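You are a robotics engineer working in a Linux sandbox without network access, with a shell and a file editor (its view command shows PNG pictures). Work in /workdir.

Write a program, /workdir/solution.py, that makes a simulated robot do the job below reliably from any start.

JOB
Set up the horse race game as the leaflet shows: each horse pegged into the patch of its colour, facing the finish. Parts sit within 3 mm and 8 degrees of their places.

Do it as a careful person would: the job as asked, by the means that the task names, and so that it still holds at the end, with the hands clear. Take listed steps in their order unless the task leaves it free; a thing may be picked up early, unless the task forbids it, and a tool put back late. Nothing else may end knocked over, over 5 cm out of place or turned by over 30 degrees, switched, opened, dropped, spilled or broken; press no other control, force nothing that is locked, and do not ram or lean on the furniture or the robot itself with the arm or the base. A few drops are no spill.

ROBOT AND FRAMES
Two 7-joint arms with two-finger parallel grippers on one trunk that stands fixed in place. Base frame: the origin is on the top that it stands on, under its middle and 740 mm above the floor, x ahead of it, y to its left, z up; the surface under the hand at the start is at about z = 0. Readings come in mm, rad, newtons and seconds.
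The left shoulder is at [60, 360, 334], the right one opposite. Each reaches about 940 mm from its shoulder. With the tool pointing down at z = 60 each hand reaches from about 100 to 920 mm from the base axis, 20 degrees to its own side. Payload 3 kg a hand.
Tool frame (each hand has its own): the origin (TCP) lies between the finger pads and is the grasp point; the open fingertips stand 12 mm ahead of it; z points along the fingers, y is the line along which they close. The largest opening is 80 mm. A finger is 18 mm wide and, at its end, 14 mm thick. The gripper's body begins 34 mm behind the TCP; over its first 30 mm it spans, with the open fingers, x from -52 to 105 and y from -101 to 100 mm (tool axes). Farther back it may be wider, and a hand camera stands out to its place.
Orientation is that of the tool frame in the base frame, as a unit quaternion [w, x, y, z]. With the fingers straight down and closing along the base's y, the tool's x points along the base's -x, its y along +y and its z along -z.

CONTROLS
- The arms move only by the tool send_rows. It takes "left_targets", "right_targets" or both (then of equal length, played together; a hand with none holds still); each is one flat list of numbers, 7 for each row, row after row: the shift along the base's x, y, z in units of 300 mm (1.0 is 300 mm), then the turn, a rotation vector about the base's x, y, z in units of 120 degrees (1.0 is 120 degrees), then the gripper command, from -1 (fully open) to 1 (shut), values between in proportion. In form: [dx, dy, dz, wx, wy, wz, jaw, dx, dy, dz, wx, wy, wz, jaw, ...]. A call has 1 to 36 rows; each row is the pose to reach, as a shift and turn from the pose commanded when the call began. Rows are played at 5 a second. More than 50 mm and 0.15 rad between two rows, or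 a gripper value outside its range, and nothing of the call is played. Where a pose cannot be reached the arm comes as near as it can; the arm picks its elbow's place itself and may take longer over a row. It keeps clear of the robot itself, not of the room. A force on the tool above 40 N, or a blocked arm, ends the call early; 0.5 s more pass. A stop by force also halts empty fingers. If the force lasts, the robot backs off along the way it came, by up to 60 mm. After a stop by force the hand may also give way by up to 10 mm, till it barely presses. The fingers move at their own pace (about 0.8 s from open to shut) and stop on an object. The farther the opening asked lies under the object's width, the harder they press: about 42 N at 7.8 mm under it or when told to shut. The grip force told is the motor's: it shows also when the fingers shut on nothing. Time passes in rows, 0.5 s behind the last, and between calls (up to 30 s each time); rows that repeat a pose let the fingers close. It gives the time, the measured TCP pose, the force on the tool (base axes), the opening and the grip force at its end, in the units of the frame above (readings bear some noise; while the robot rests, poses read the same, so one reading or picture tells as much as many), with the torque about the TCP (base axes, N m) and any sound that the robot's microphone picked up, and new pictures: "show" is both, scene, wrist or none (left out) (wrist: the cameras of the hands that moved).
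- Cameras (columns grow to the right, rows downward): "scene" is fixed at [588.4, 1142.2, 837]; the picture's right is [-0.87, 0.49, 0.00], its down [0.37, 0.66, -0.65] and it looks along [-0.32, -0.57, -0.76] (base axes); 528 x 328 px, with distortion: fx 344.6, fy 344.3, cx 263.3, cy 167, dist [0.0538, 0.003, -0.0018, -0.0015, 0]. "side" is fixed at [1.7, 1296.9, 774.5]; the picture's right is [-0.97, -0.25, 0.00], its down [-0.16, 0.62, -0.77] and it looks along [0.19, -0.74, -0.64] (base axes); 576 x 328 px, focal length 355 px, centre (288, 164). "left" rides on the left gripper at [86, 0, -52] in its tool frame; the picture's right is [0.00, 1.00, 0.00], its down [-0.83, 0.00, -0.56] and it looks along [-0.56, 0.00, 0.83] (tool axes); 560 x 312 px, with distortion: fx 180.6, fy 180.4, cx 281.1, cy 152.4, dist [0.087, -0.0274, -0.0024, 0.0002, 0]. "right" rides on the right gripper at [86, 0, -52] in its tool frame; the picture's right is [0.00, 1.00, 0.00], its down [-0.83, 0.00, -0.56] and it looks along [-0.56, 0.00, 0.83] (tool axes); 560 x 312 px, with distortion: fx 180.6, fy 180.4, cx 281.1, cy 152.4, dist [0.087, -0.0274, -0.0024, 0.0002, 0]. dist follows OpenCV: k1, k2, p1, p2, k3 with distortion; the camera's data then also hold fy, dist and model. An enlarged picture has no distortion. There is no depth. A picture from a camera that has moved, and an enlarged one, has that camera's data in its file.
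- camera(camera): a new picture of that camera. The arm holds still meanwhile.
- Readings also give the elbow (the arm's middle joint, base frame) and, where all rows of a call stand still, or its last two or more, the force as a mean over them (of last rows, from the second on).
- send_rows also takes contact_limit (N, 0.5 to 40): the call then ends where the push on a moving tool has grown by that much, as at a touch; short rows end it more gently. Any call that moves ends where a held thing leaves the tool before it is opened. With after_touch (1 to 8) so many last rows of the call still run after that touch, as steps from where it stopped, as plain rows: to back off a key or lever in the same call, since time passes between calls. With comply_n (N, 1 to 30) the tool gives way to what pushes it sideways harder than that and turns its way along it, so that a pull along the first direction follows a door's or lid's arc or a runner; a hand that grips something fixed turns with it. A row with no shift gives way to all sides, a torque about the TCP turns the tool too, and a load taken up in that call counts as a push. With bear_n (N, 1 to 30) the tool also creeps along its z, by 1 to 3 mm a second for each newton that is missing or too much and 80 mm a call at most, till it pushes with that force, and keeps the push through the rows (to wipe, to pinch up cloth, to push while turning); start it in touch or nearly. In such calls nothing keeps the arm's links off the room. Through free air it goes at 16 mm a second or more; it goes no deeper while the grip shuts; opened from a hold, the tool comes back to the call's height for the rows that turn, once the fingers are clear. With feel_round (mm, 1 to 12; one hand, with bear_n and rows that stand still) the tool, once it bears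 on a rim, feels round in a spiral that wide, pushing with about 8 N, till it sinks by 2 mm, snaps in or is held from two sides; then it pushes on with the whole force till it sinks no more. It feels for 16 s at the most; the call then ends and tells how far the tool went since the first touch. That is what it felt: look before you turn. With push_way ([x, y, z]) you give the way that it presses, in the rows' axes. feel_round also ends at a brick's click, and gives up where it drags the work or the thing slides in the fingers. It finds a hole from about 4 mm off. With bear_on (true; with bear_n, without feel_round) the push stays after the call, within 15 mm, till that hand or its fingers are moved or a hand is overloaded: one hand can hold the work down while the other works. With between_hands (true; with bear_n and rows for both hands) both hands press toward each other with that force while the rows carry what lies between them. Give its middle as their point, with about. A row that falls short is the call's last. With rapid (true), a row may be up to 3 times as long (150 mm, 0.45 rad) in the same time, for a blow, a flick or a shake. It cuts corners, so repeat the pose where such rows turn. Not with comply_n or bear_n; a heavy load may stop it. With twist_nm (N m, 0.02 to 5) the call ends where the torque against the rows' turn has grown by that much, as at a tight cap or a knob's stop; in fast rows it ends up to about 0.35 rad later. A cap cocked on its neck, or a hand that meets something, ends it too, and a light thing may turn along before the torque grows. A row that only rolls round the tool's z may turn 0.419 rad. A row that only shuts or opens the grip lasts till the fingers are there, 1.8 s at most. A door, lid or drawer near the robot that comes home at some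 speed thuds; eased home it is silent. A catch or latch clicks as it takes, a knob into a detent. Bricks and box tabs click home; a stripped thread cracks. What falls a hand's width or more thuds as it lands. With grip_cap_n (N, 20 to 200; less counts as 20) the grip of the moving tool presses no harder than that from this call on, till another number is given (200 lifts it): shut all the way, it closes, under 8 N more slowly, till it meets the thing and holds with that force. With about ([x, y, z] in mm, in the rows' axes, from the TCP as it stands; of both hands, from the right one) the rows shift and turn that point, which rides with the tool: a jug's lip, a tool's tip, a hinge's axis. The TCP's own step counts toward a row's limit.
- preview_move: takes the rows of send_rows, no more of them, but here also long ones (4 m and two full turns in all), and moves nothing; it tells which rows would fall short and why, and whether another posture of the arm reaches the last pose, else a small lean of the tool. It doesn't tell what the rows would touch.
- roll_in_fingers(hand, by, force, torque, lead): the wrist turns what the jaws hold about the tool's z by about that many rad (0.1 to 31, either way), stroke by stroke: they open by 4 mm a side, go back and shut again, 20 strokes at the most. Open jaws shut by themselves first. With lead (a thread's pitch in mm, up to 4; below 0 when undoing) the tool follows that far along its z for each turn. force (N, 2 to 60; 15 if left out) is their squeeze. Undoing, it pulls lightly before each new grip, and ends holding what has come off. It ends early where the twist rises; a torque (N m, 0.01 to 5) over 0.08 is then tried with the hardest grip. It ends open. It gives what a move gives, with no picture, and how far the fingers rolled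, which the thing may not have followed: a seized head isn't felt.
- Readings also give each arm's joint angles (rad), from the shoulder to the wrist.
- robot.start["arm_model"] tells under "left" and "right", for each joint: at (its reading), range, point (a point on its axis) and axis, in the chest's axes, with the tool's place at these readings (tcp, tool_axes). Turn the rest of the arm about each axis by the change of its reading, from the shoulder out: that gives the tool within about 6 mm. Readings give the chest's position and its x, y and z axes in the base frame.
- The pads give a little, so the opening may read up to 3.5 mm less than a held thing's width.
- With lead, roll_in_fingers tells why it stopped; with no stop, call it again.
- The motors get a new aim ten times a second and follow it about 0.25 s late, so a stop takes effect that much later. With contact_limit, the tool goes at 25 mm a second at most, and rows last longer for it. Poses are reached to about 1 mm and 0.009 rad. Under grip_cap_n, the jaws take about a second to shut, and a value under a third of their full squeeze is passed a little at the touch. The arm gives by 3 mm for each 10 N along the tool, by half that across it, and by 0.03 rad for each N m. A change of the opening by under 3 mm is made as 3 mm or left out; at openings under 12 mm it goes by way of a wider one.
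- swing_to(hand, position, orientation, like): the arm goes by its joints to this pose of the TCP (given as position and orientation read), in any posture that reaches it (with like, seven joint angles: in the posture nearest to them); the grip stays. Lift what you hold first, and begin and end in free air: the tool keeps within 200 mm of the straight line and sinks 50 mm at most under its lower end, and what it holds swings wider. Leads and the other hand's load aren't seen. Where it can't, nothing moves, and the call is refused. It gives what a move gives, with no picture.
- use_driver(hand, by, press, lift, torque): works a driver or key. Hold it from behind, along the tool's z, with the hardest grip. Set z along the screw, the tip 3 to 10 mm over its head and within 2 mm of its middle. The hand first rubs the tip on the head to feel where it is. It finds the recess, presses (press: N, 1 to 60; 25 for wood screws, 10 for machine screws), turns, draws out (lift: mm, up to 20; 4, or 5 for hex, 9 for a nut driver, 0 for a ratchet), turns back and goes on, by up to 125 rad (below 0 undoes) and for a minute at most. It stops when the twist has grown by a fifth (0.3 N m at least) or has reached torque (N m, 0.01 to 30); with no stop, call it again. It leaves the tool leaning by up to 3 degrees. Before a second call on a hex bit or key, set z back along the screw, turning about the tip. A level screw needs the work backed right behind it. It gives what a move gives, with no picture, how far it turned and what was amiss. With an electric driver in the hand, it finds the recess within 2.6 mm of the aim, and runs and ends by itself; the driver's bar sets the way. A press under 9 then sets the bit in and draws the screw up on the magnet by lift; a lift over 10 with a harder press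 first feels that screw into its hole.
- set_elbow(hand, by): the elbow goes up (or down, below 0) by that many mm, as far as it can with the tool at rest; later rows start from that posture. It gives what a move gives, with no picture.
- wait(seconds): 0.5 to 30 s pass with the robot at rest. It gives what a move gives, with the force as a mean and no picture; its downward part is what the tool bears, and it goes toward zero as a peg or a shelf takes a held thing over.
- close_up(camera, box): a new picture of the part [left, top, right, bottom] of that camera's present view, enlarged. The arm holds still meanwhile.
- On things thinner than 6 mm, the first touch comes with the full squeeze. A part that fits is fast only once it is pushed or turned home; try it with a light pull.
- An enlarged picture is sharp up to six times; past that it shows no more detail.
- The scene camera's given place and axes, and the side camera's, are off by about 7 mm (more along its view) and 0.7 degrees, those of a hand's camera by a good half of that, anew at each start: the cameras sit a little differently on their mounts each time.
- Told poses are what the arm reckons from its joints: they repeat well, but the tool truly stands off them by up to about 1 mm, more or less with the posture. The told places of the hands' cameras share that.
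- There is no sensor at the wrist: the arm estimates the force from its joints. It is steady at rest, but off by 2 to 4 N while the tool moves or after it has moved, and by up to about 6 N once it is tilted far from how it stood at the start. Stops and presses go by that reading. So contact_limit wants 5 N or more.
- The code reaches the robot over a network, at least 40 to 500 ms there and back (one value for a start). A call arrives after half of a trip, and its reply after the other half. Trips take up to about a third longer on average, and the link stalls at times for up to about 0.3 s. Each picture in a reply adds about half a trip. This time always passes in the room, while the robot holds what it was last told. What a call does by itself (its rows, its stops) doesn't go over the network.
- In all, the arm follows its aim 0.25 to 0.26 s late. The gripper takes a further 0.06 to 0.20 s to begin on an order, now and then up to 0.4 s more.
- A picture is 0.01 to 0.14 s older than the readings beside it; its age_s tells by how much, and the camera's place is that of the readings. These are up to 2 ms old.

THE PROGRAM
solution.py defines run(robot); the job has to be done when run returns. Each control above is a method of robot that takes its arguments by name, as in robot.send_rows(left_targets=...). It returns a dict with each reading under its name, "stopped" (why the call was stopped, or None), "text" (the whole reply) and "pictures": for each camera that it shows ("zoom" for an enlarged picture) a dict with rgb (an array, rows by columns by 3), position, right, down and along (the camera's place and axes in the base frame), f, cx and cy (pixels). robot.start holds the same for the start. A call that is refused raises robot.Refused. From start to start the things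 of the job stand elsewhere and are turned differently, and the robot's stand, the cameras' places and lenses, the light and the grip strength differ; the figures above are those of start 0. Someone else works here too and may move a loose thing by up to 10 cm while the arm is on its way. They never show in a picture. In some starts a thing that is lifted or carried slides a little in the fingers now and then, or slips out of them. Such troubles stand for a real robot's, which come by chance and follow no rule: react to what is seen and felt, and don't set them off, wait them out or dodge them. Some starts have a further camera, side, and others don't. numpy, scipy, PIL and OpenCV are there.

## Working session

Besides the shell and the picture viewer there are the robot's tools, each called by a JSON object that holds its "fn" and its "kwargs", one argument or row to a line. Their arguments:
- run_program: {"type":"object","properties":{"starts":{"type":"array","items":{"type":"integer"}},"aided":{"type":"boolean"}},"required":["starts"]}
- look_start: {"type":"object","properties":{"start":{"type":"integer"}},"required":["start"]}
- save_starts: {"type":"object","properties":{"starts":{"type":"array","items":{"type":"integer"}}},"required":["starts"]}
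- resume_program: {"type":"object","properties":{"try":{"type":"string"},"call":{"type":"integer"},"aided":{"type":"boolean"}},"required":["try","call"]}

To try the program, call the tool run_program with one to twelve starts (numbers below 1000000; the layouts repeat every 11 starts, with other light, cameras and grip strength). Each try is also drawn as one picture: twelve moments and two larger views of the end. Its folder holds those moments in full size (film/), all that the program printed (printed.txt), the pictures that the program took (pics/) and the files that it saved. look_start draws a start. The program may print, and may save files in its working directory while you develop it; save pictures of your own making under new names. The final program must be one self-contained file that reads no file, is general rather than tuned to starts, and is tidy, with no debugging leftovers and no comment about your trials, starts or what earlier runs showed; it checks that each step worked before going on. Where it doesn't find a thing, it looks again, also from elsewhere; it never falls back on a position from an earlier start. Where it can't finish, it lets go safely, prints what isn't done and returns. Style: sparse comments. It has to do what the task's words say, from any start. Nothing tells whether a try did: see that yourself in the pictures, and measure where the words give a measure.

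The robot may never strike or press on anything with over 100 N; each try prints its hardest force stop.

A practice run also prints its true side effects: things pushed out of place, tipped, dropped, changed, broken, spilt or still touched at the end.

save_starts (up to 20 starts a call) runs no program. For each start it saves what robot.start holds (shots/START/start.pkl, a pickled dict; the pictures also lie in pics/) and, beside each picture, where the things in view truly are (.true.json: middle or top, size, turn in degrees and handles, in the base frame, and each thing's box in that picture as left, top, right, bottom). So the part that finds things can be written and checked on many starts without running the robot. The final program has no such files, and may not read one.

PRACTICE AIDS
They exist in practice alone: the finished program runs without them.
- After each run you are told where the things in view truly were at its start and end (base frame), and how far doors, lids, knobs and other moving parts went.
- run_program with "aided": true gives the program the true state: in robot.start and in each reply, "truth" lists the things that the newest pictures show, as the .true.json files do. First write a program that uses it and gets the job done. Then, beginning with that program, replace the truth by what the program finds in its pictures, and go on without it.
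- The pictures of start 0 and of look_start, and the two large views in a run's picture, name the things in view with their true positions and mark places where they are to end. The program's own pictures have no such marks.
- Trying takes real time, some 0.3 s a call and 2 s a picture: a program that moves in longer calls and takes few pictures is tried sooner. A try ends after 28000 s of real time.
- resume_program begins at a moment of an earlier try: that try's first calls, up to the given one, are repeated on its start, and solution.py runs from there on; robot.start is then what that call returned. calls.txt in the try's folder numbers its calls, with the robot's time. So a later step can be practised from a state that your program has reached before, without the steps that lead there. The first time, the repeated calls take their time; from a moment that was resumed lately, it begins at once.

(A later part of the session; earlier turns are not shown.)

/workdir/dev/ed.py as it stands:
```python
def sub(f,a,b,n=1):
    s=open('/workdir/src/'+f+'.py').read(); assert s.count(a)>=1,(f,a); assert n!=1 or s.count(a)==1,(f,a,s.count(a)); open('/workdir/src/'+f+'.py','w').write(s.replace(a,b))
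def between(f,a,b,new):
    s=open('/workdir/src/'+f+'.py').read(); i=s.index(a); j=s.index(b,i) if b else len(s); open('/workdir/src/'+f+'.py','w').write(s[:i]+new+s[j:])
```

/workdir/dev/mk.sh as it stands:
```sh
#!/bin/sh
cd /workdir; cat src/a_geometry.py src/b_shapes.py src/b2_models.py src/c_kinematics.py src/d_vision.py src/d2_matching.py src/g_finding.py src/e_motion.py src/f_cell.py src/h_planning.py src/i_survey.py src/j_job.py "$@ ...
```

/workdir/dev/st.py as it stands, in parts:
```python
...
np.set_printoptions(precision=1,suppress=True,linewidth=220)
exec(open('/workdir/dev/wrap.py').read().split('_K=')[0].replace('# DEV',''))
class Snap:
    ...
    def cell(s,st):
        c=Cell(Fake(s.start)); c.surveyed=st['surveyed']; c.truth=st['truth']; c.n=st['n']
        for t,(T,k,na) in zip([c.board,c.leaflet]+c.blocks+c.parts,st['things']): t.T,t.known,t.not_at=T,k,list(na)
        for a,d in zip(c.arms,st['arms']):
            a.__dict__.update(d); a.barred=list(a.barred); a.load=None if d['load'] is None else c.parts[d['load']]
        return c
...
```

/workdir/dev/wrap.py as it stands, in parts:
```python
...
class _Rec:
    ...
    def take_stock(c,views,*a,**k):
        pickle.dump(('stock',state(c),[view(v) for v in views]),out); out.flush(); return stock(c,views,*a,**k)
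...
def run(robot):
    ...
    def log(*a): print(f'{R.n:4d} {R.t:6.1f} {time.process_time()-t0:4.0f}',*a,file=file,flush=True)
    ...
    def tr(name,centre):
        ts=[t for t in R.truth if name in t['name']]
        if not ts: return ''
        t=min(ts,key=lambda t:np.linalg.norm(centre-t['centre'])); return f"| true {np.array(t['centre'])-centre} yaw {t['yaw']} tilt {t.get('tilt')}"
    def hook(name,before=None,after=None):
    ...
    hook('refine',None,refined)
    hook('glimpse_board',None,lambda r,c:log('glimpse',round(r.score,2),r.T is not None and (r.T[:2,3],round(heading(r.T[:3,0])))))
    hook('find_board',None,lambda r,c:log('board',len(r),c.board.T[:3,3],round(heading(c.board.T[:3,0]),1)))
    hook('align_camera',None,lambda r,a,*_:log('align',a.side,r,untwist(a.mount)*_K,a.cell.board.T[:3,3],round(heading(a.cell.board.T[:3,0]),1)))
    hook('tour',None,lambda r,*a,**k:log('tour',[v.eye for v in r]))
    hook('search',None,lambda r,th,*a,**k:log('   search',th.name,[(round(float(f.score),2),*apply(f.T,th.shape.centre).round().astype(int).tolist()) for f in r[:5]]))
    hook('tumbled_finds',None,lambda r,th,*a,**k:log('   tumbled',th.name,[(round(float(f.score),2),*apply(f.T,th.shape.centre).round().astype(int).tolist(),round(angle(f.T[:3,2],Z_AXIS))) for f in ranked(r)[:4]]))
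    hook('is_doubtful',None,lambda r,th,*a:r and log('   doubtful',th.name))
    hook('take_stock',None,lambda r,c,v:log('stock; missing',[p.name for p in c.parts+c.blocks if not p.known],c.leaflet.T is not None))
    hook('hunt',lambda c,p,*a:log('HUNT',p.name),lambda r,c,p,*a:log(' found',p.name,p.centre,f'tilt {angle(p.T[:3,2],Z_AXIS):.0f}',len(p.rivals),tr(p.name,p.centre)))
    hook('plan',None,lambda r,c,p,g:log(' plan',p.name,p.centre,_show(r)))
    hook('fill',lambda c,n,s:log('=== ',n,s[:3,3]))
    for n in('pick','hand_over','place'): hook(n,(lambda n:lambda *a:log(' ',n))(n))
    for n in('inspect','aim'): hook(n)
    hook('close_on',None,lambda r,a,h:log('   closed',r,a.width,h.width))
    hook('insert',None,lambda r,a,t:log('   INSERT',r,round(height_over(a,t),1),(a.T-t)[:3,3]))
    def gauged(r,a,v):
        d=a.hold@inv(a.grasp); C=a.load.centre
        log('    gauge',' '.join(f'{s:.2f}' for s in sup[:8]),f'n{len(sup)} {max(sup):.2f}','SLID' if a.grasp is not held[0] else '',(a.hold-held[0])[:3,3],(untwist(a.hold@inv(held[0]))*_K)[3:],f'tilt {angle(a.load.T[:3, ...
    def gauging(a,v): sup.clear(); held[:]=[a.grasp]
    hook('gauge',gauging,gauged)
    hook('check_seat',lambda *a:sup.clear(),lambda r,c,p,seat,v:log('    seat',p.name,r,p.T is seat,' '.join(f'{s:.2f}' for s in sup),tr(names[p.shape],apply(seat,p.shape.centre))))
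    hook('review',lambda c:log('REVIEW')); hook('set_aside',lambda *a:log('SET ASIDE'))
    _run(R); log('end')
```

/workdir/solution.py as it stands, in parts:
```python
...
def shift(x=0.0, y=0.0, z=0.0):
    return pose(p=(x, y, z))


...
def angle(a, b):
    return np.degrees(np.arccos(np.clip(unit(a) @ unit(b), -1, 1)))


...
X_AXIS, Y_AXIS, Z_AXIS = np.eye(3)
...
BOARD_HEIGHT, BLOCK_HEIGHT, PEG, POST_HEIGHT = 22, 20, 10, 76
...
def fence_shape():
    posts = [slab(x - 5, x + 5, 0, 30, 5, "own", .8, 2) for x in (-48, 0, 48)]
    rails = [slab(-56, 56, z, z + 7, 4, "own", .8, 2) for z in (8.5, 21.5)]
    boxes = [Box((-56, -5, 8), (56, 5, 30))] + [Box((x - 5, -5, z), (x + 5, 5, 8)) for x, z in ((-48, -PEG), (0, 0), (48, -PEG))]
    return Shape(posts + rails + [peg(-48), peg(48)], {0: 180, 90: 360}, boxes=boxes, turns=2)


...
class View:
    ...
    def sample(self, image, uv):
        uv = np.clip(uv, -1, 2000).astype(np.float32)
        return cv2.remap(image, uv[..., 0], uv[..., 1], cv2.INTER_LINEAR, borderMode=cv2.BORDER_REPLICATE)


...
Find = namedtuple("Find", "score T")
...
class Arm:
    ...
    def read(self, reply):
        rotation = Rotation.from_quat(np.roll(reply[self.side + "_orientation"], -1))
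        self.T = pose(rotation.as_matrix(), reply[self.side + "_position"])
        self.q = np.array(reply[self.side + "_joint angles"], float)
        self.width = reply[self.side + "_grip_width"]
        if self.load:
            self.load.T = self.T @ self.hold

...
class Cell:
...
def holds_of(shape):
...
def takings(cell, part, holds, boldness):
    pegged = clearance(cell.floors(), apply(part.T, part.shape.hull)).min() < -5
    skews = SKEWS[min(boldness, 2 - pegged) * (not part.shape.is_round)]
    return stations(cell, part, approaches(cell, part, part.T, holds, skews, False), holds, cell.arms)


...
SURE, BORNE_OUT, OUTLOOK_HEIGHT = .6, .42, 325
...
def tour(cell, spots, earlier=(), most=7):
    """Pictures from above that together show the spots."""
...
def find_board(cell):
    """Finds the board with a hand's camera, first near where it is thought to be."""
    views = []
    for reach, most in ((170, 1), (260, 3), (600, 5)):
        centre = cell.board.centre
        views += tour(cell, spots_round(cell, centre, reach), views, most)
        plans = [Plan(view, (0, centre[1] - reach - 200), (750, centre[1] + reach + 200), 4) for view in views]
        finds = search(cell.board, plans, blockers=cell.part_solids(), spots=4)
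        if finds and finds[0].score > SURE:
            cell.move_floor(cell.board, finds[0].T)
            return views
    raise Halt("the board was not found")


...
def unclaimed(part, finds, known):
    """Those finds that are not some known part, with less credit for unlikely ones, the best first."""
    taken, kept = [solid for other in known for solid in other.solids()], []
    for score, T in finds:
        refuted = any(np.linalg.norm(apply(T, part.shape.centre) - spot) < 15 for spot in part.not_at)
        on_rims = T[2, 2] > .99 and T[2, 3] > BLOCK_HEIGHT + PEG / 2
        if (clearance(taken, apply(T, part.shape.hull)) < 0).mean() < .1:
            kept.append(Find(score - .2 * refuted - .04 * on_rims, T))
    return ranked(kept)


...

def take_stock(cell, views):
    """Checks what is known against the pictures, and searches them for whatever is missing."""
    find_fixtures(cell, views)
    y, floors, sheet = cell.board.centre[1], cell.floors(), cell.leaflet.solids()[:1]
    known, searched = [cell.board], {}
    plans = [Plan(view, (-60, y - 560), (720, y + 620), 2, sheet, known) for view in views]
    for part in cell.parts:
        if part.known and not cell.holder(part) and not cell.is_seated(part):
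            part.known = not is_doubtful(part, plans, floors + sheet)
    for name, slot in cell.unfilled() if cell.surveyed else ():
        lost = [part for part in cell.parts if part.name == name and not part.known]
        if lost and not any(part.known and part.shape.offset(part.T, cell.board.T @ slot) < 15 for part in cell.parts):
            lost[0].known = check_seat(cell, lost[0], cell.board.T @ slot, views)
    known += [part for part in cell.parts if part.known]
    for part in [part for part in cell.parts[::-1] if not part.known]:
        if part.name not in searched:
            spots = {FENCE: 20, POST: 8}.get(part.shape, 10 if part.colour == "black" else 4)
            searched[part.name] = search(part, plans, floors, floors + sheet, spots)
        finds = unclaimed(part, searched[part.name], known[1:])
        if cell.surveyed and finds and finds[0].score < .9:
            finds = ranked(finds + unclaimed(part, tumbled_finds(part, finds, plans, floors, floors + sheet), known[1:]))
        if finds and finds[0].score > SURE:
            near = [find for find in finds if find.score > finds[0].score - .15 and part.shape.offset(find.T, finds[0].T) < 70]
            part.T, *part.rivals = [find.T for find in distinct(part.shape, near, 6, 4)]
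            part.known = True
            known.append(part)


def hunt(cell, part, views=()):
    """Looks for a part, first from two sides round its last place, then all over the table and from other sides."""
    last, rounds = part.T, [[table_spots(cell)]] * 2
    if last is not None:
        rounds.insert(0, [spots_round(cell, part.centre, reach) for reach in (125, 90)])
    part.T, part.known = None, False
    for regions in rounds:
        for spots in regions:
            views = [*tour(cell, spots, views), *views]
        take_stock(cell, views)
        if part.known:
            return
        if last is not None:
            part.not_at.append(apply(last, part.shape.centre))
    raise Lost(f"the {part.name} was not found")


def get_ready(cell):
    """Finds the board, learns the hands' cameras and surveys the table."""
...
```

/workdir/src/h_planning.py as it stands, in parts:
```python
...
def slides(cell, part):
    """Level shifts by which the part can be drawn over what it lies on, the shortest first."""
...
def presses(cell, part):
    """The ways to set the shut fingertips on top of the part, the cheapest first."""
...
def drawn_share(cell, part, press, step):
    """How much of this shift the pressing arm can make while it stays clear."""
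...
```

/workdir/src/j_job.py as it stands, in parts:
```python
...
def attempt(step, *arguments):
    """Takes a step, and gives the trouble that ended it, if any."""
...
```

View /workdir/dev/g.png

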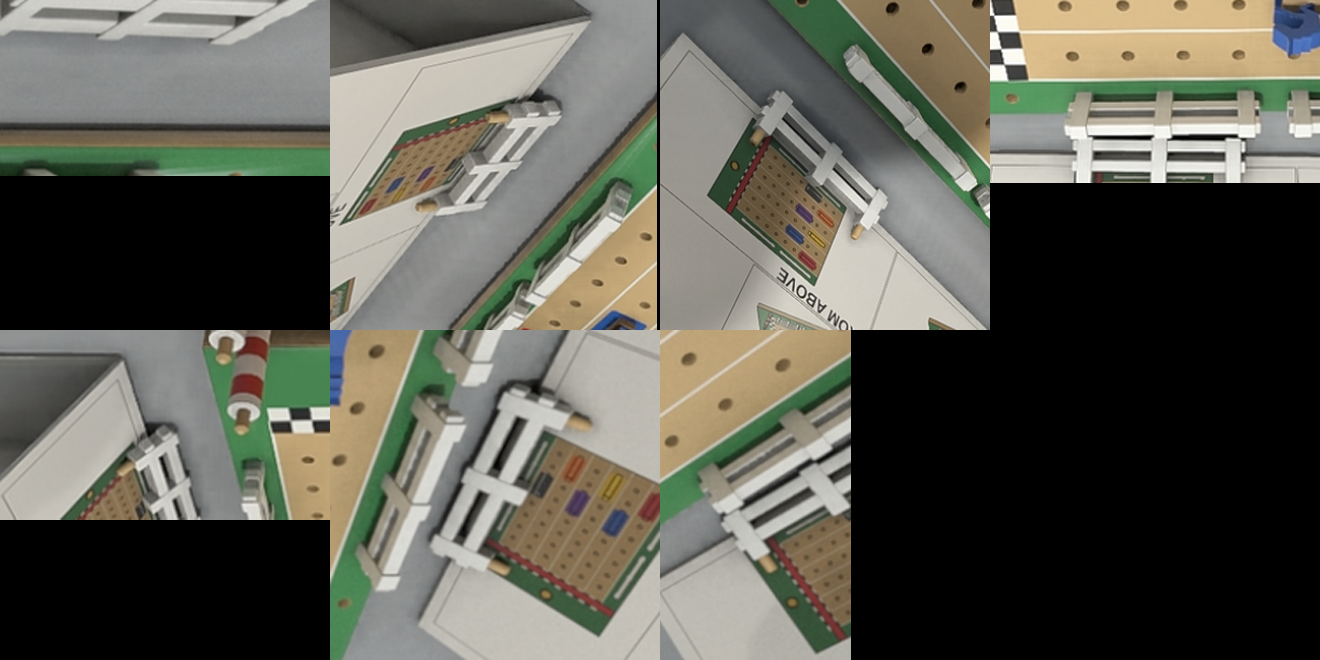

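```bash
cd /workdir; python3 - <<'E'
exec(open('dev/ed.py').read())
sub('b2_models','{0: 180, 90: 360}, boxes=boxes, turns=2','{0: 180, 90: 360, 180: 180}, boxes=boxes, turns=2')
sub('i_survey','''        on_rims = T[2, 2] > .99 and T[2, 3] > BLOCK_HEIGHT + PEG / 2
''','''        on_rims, at_wall = T[2, 2] > .99 and T[2, 3] > BLOCK_HEIGHT + PEG / 2, T[0, 3] > 675
''')
sub('i_survey',"Find(score - .2 * refuted - .04 * on_rims, T)","Find(score - .2 * refuted - .15 * at_wall - .04 * on_rims, T)")
sub('i_survey','''def take_stock(cell, views):
    """Checks what is known against the pictures, and searches them for whatever is missing."""''','''def take_stock(cell, views, wanted=None):
    """Checks what is known against the pictures, and searches them for whatever is missing; less will do for a wanted part."""''')
sub('i_survey',"if finds and finds[0].score > SURE:\n            near","if finds and finds[0].score > SURE - .13 * (part is wanted):\n            near")
sub('i_survey','''    for regions in rounds:
        for spots in regions:
            views = [*tour(cell, spots, views), *views]
        take_stock(cell, views)
''','''    for left, regions in zip(range(len(rounds))[::-1], rounds):
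        for spots in regions:
            views = [*tour(cell, spots, views), *views]
        take_stock(cell, views, None if left else part)
''')
s=open('dev/wrap.py').read()
s=s.replace("hook('take_stock',None,lambda r,c,v:","hook('take_stock',None,lambda r,c,v,*a:")
s=s.replace("    _run(R); log('end')","""    hook('make_room',lambda c,p,g:log('MAKE ROOM',p.name,p.centre))
    hook('drag',lambda c,p,s:log('DRAG',p.name,p.centre,s.arm.side,f'tilt {angle(s.T[:3,2],-Z_AXIS):.0f}',s.T[:3,3],s.closing[:3,3]),lambda r,c,p,s:log('  dragged to',p.centre,tr(p.name,p.centre)))
    _run(R); log('end')""")
s=s.replace("for n in('inspect','aim'): hook(n)","for n in('inspect','aim'): hook(n)")
open('dev/wrap.py','w').write(s)
E
grep -n "rng.choice(rests)" src/j_job.py; python3 - <<'E'
import numpy as np
r=np.random.default_rng(0); print(r.choice([np.eye(4)]).shape)
E
cat > dev/probe5.py <<'E'


def _probe(robot):
    G=globals(); cell=Cell(robot); get_ready(cell); log=G['LOG']
    def force(part,want=70):
        opts=presses(cell,part); sl=[s for s in slides(cell,part) if np.linalg.norm(s)<=want][::-1]
        tilt=random.choice([0,24,48]); opts=sorted(opts,key=lambda o:o.cost+abs(angle(o.T[:3,2],-Z_AXIS)-tilt)/6); random.shuffle(sl); sl.sort(key=lambda s:-round(np.linalg.norm(s)))
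        for o in opts[:10]:
            for s in sl[:10]:
                if drawn_share(cell,part,o,s)==1:
                    attempt(drag,cell,part,o._replace(closing=shift(*s))); attempt(hunt,cell,part); return
        log('nothing for',part.name)
    random.seed(int(robot.start['pictures']['scene']['rgb'].sum()))
    def lay(part):
        st=takings(cell,part,holds_of(part.shape),0)[0]; attempt(pick,cell,part,st)
        if st.arm.load: attempt(set_aside,cell,st.arm)
        attempt(hunt,cell,part)
    todo=random.sample([cell.parts[i] for i in (0,6,10,11,13)],3)
    for part in todo:
        lay(part); force(part); force(part)
import random
_run=_probe
E
sh dev/mk.sh dev/wrap.py dev/probe5.py; python3 -c "import ast;ast.parse(open('/workdir/solution.py').read())"
```

```text
182:        poses = np.array([shift(x, y) @ turn("z", rng.uniform(0, 360)) @ rng.choice(rests) @ rng.choice(part.shape.symmetries)
(4, 4)
```

{"fn": "run_program", "kwargs": {
  "starts": [0,1,3,4,7,9],
  "aided": true
}}

```text
start 0: the program ran to its end; ended at 545 s after 304 calls; force stops 0; side effects: none; picture: runs/025_start0/film.png
truly, at the start (base frame, mm): race track board middle [319.0, 469.0, 11.0], turned -92.0 degrees; red horse middle [503.0, 848.0, 25.0], turned -177.0 degrees; blue horse middle [320.0, 925.0, 25.0], turned -27.0 degrees; yellow horse middle [109.0, 737.0, 25.0], turned 20.0 degrees; purple horse middle [131.0, 869.0, 25.0], turned -136.0 degrees; orange horse middle [459.0, 687.0, 25.0], turned -16.0 degrees; black horse middle [57.0, 604.0, 25.0], turned -25.0 degrees; white fence middle [112.0, 222.0, 5.0], turned 52.0 degrees; white fence middle [79.0, 110.0, 20.0], turned 110.0 degrees; white fence middle [359.0, 203.0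, 30.0], turned -90.0 degrees; white fence middle [122.0, 536.0, 20.0], turned 86.0 degrees; striped post middle [459.0, 251.0, 58.0], turned -90.0 degrees; striped post middle [459.0, 203.0, 58.0], turned -90.0 degrees; little gold cup middle [459.0, 155.0, 35.0], turned -90.0 degrees; finish beam middle [349.0, 103.0, 13.0], turned -95.0 degrees; vanilla ring donut middle [399.0, 14.0, 18.0], turned -82.0 degrees
truly, at the end (base frame, mm): race track board middle [319.0, 469.0, 11.0], turned -92.0 degrees; red horse middle [503.0, 848.0, 25.0], turned -177.0 degrees; blue horse middle [320.0, 925.0, 25.0], turned -27.0 degrees; yellow horse middle [606.0, 144.0, 6.0], turned 69.0 degrees; purple horse middle [131.0, 869.0, 25.0], turned -136.0 degrees; orange horse middle [459.0, 687.0, 25.0], turned -16.0 degrees; black horse middle [57.0, 604.0, 25.0], turned -25.0 degrees; white fence middle [112.0, 222.0, 5.0], turned 52.0 degrees; white fence middle [79.0, 110.0, 20.0], turned 110.0 degrees; white fence middle [359.0, 203.0, 30.0], turned -90.0 degrees; white fence middle [122.0, 536.0, 20.0], turned 86.0 degrees; striped post middle [150.0, 131.0, 8.0], turned -37.0 degrees; striped post middle [459.0, 203.0, 58.0], turned -90.0 degrees; little gold cup middle [459.0, 155.0, 35.0], turned -90.0 degrees; finish beam middle [416.0, 76.0, 8.0], turned -91.0 degrees; fence block middle [369.0, 203.0, 10.0], turned -90.0 degrees

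start 1: the program ran to its end; ended at 522 s after 257 calls; force stops 0; side effects: none; picture: runs/025_start1/film.png
truly, at the start (base frame, mm): race track board middle [361.0, 276.0, 11.0], turned -90.0 degrees; red horse middle [353.0, 211.0, 28.0], turned 156.0 degrees; blue horse middle [307.0, 754.0, 25.0], turned -60.0 degrees; yellow horse middle [467.0, 573.0, 25.0], turned 84.0 degrees; purple horse middle [162.0, 492.0, 25.0], turned -148.0 degrees; orange horse middle [464.0, 664.0, 25.0], turned 68.0 degrees; black horse middle [393.0, 682.0, 25.0], turned 173.0 degrees; white fence middle [216.0, -4.0, 30.0], turned -92.0 degrees; white fence middle [261.0, -5.0, 30.0], turned -92.0 degrees; white fence middle [123.0, -16.0, 20.0], turned 61.0 degrees; white fence middle [351.0, -9.0, 30.0], turned -92.0 degrees; striped post middle [408.0, 37.0, 58.0], turned -92.0 degrees; striped post middle [406.0, -11.0, 58.0], turned -92.0 degrees; little gold cup middle [547.0, 22.0, 25.0], turned 60.0 degrees; finish beam middle [347.0, -110.0, 13.0], turned -87.0 degrees; race game leaflet middle [620.0, 269.0, 133.0], turned -89.0 degrees
truly, at the end (base frame, mm): race track board middle [361.0, 276.0, 11.0], turned -90.0 degrees; red horse middle [353.0, 211.0, 28.0], turned 156.0 degrees; blue horse middle [307.0, 754.0, 25.0], turned -60.0 degrees; yellow horse middle [484.0, 564.0, 6.0], turned -161.0 degrees; purple horse middle [162.0, 492.0, 25.0], turned -148.0 degrees; orange horse middle [464.0, 664.0, 25.0], turned 68.0 degrees; black horse middle [393.0, 682.0, 25.0], turned 173.0 degrees; white fence middle [216.0, -4.0, 30.0], turned -92.0 degrees; white fence middle [261.0, -5.0, 30.0], turned -92.0 degrees; white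 fence middle [123.0, -16.0, 20.0], turned 61.0 degrees; white fence middle [351.0, -9.0, 30.0], turned -92.0 degrees; striped post middle [408.0, 37.0, 58.0], turned -92.0 degrees; striped post middle [406.0, -11.0, 58.0], turned -92.0 degrees; little gold cup middle [378.0, 784.0, 12.0], turned -159.0 degrees; finish beam middle [421.0, -120.0, 13.0], turned 95.0 degrees; fence block middle [316.0, -8.0, 10.0], turned -92.0 degrees

start 3: the program ran to its end; ended at 481 s after 264 calls; force stops 0; side effects: none; picture: runs/025_start3/film.png
truly, at the start (base frame, mm): race track board middle [333.0, 36.0, 11.0], turned -86.0 degrees; red horse middle [214.0, 465.0, 25.0], turned -81.0 degrees; blue horse middle [457.0, 277.0, 25.0], turned 90.0 degrees; yellow horse middle [279.0, 502.0, 25.0], turned 74.0 degrees; purple horse middle [59.0, 175.0, 25.0], turned 123.0 degrees; orange horse middle [500.0, 296.0, 25.0], turned -97.0 degrees; black horse middle [438.0, 504.0, 25.0], turned -158.0 degrees; white fence middle [225.0, -248.0, 30.0], turned -90.0 degrees; white fence middle [93.0, -128.0, 20.0], turned 95.0 degrees; white fence middle [315.0, -248.0, 30.0], turned -90.0 degrees; white fence middle [111.0, -207.0, 20.0], turned -1.0 degrees; striped post middle [415.0, -200.0, 58.0], turned -90.0 degrees; striped post middle [415.0, -248.0, 58.0], turned -90.0 degrees; little gold cup middle [516.0, -275.0, 25.0], turned 66.0 degrees; finish beam middle [357.0, -355.0, 13.0], turned -85.0 degrees; race game leaflet middle [615.0, 16.0, 133.0], turned -90.0 degrees
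truly, at the end (base frame, mm): race track board middle [333.0, 36.0, 11.0], turned -86.0 degrees; red horse middle [214.0, 465.0, 25.0], turned -81.0 degrees; blue horse middle [457.0, 277.0, 25.0], turned 90.0 degrees; yellow horse middle [337.0, 523.0, 6.0], turned 37.0 degrees; purple horse middle [59.0, 175.0, 25.0], turned 123.0 degrees; orange horse middle [500.0, 296.0, 25.0], turned -97.0 degrees; black horse middle [417.0, 534.0, 6.0], turned -139.0 degrees; white fence middle [225.0, -248.0, 30.0], turned -90.0 degrees; white fence middle [93.0, -128.0, 20.0], turned 95.0 degrees; white fence middle [315.0, -248.0, 30.0], turned -90.0 degrees; white fence middle [111.0, -207.0, 20.0], turned -1.0 degrees; striped post middle [415.0, -200.0, 58.0], turned -90.0 degrees; striped post middle [534.0, 533.0, 8.0], turned 113.0 degrees; little gold cup middle [516.0, -275.0, 25.0], turned 66.0 degrees; finish beam middle [586.0, 488.0, 13.0], turned -33.0 degrees; horse block middle [325.0, 330.0, 10.0], turned -90.0 degrees

start 4: the program ran to its end; ended at 495 s after 289 calls; force stops 0; side effects: none; picture: runs/025_start4/film.png
truly, at the start (base frame, mm): race track board middle [310.0, 385.0, 11.0], turned -91.0 degrees; red horse middle [527.0, 663.0, 25.0], turned -47.0 degrees; blue horse middle [157.0, 776.0, 25.0], turned -36.0 degrees; yellow horse middle [250.0, 637.0, 35.0], turned -90.0 degrees; purple horse middle [484.0, 814.0, 25.0], turned -153.0 degrees; orange horse middle [59.0, 637.0, 25.0], turned -143.0 degrees; black horse middle [377.0, 809.0, 25.0], turned 11.0 degrees; white fence middle [225.0, 102.0, 30.0], turned -90.0 degrees; white fence middle [270.0, 102.0, 30.0], turned -90.0 degrees; white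 fence middle [315.0, 102.0, 30.0], turned -90.0 degrees; white fence middle [549.0, 97.0, 20.0], turned 47.0 degrees; striped post middle [415.0, 150.0, 58.0], turned -90.0 degrees; striped post middle [415.0, 102.0, 58.0], turned -90.0 degrees; little gold cup middle [129.0, 180.0, 25.0], turned 147.0 degrees; finish beam middle [274.0, -6.0, 13.0], turned -89.0 degrees; vanilla ring donut middle [399.0, -86.0, 18.0], turned -82.0 degrees
truly, at the end (base frame, mm): race track board middle [310.0, 385.0, 11.0], turned -91.0 degrees; red horse middle [527.0, 663.0, 25.0], turned -47.0 degrees; blue horse middle [157.0, 776.0, 25.0], turned -36.0 degrees; yellow horse middle [585.0, 778.0, 6.0], turned 33.0 degrees; purple horse middle [484.0, 814.0, 25.0], turned -153.0 degrees; orange horse middle [59.0, 637.0, 25.0], turned -143.0 degrees; black horse middle [377.0, 809.0, 25.0], turned 11.0 degrees; white fence middle [225.0, 103.0, 30.0], turned -90.0 degrees; white fence middle [269.0, 102.0, 30.0], turned -90.0 degrees; white fence middle [315.0, 103.0, 30.0], turned -90.0 degrees; white fence middle [549.0, 97.0, 20.0], turned 47.0 degrees; striped post middle [415.0, 151.0, 58.0], turned -90.0 degrees; striped post middle [415.0, 103.0, 58.0], turned -90.0 degrees; little gold cup middle [123.0, 196.0, 12.0], turned 153.0 degrees; finish beam middle [274.0, -6.0, 13.0], turned -89.0 degrees; fence block middle [325.0, 103.0, 10.0], turned -90.0 degrees
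Setback: the cup slipped out

start 7: the program ran to its end; ended at 567 s after 254 calls; force stops 0; side effects: none; picture: runs/025_start7/film.png
truly, at the start (base frame, mm): race track board middle [335.0, 380.0, 11.0], turned -90.0 degrees; red horse middle [480.0, 681.0, 25.0], turned -138.0 degrees; blue horse middle [124.0, 643.0, 25.0], turned 101.0 degrees; yellow horse middle [471.0, 625.0, 25.0], turned -10.0 degrees; purple horse middle [135.0, 491.0, 25.0], turned -30.0 degrees; orange horse middle [400.0, 637.0, 35.0], turned -90.0 degrees; black horse middle [178.0, 647.0, 6.0], turned 148.0 degrees; white fence middle [240.0, 117.0, 30.0], turned -96.0 degrees; white fence middle [285.0, 112.0, 30.0], turned -96.0 degrees; white fence middle [111.0, 142.0, 20.0], turned 42.0 degrees; white fence middle [375.0, 103.0, 30.0], turned -96.0 degrees; striped post middle [434.0, 146.0, 58.0], turned -96.0 degrees; striped post middle [430.0, 98.0, 58.0], turned -96.0 degrees; little gold cup middle [516.0, 105.0, 25.0], turned 85.0 degrees; finish beam middle [335.0, -4.0, 13.0], turned -90.0 degrees; race game leaflet middle [607.0, 381.0, 133.0], turned -94.0 degrees
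truly, at the end (base frame, mm): race track board middle [335.0, 380.0, 11.0], turned -90.0 degrees; red horse middle [480.0, 681.0, 25.0], turned -138.0 degrees; blue horse middle [124.0, 643.0, 25.0], turned 101.0 degrees; yellow horse middle [645.0, 738.0, 6.0], turned -122.0 degrees; purple horse middle [135.0, 491.0, 25.0], turned -30.0 degrees; orange horse middle [400.0, 637.0, 35.0], turned -90.0 degrees; black horse middle [178.0, 647.0, 6.0], turned 148.0 degrees; white fence middle [240.0, 117.0, 30.0], turned -96.0 degrees; white fence middle [285.0, 112.0, 30.0], turned -96.0 degrees; white fence middle [111.0, 142.0, 20.0], turned 42.0 degrees; white fence middle [375.0, 103.0, 30.0], turned -96.0 degrees; striped post middle [434.0, 146.0, 58.0], turned -96.0 degrees; striped post middle [430.0, 98.0, 58.0], turned -96.0 degrees; little gold cup middle [536.0, 46.0, 11.0], turned -154.0 degrees; finish beam middle [383.0, -53.0, 8.0], turned -93.0 degrees; race game leaflet middle [607.0, 381.0, 133.0], turned -94.0 degrees
Setback: the cup slipped out

start 9: the program ran to its end; ended at 548 s after 306 calls; force stops 0; side effects: none; picture: runs/025_start9/film.png
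truly, at the start (base frame, mm): race track board middle [339.0, 478.0, 11.0], turned -93.0 degrees; red horse middle [150.0, 493.0, 25.0], turned 53.0 degrees; blue horse middle [301.0, 939.0, 25.0], turned -119.0 degrees; yellow horse middle [130.0, 828.0, 25.0], turned -157.0 degrees; purple horse middle [93.0, 645.0, 25.0], turned -3.0 degrees; orange horse middle [466.0, 715.0, 25.0], turned 111.0 degrees; black horse middle [554.0, 812.0, 25.0], turned 54.0 degrees; white fence middle [225.0, 202.0, 30.0], turned -90.0 degrees; white fence middle [270.0, 202.0, 30.0], turned -90.0 degrees; white fence middle [566.0, 179.0, 20.0], turned -141.0 degrees; white fence middle [360.0, 202.0, 30.0], turned -90.0 degrees; striped post middle [415.0, 250.0, 58.0], turned -90.0 degrees; striped post middle [415.0, 202.0, 58.0], turned -90.0 degrees; little gold cup middle [119.0, 229.0, 25.0], turned 120.0 degrees; finish beam middle [389.0, 87.0, 13.0], turned -88.0 degrees; vanilla ring donut middle [399.0, 14.0, 18.0], turned -82.0 degrees
truly, at the end (base frame, mm): race track board middle [339.0, 478.0, 11.0], turned -93.0 degrees; red horse middle [150.0, 493.0, 25.0], turned 53.0 degrees; blue horse middle [301.0, 939.0, 25.0], turned -119.0 degrees; yellow horse middle [602.0, 107.0, 6.0], turned 163.0 degrees; purple horse middle [93.0, 645.0, 25.0], turned -3.0 degrees; orange horse middle [466.0, 715.0, 25.0], turned 111.0 degrees; black horse middle [554.0, 812.0, 25.0], turned 54.0 degrees; white fence middle [225.0, 202.0, 30.0], turned -90.0 degrees; white fence middle [270.0, 202.0, 30.0], turned -90.0 degrees; white fence middle [566.0, 179.0, 20.0], turned -141.0 degrees; white fence middle [360.0, 202.0, 30.0], turned -90.0 degrees; striped post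 middle [578.0, 72.0, 8.0], turned -113.0 degrees; striped post middle [415.0, 202.0, 58.0], turned -90.0 degrees; little gold cup middle [119.0, 229.0, 25.0], turned 120.0 degrees; finish beam middle [296.0, 88.0, 8.0], turned -93.0 degrees; strawberry ring donut middle [320.0, 14.0, 18.0], turned -129.0 degrees
```

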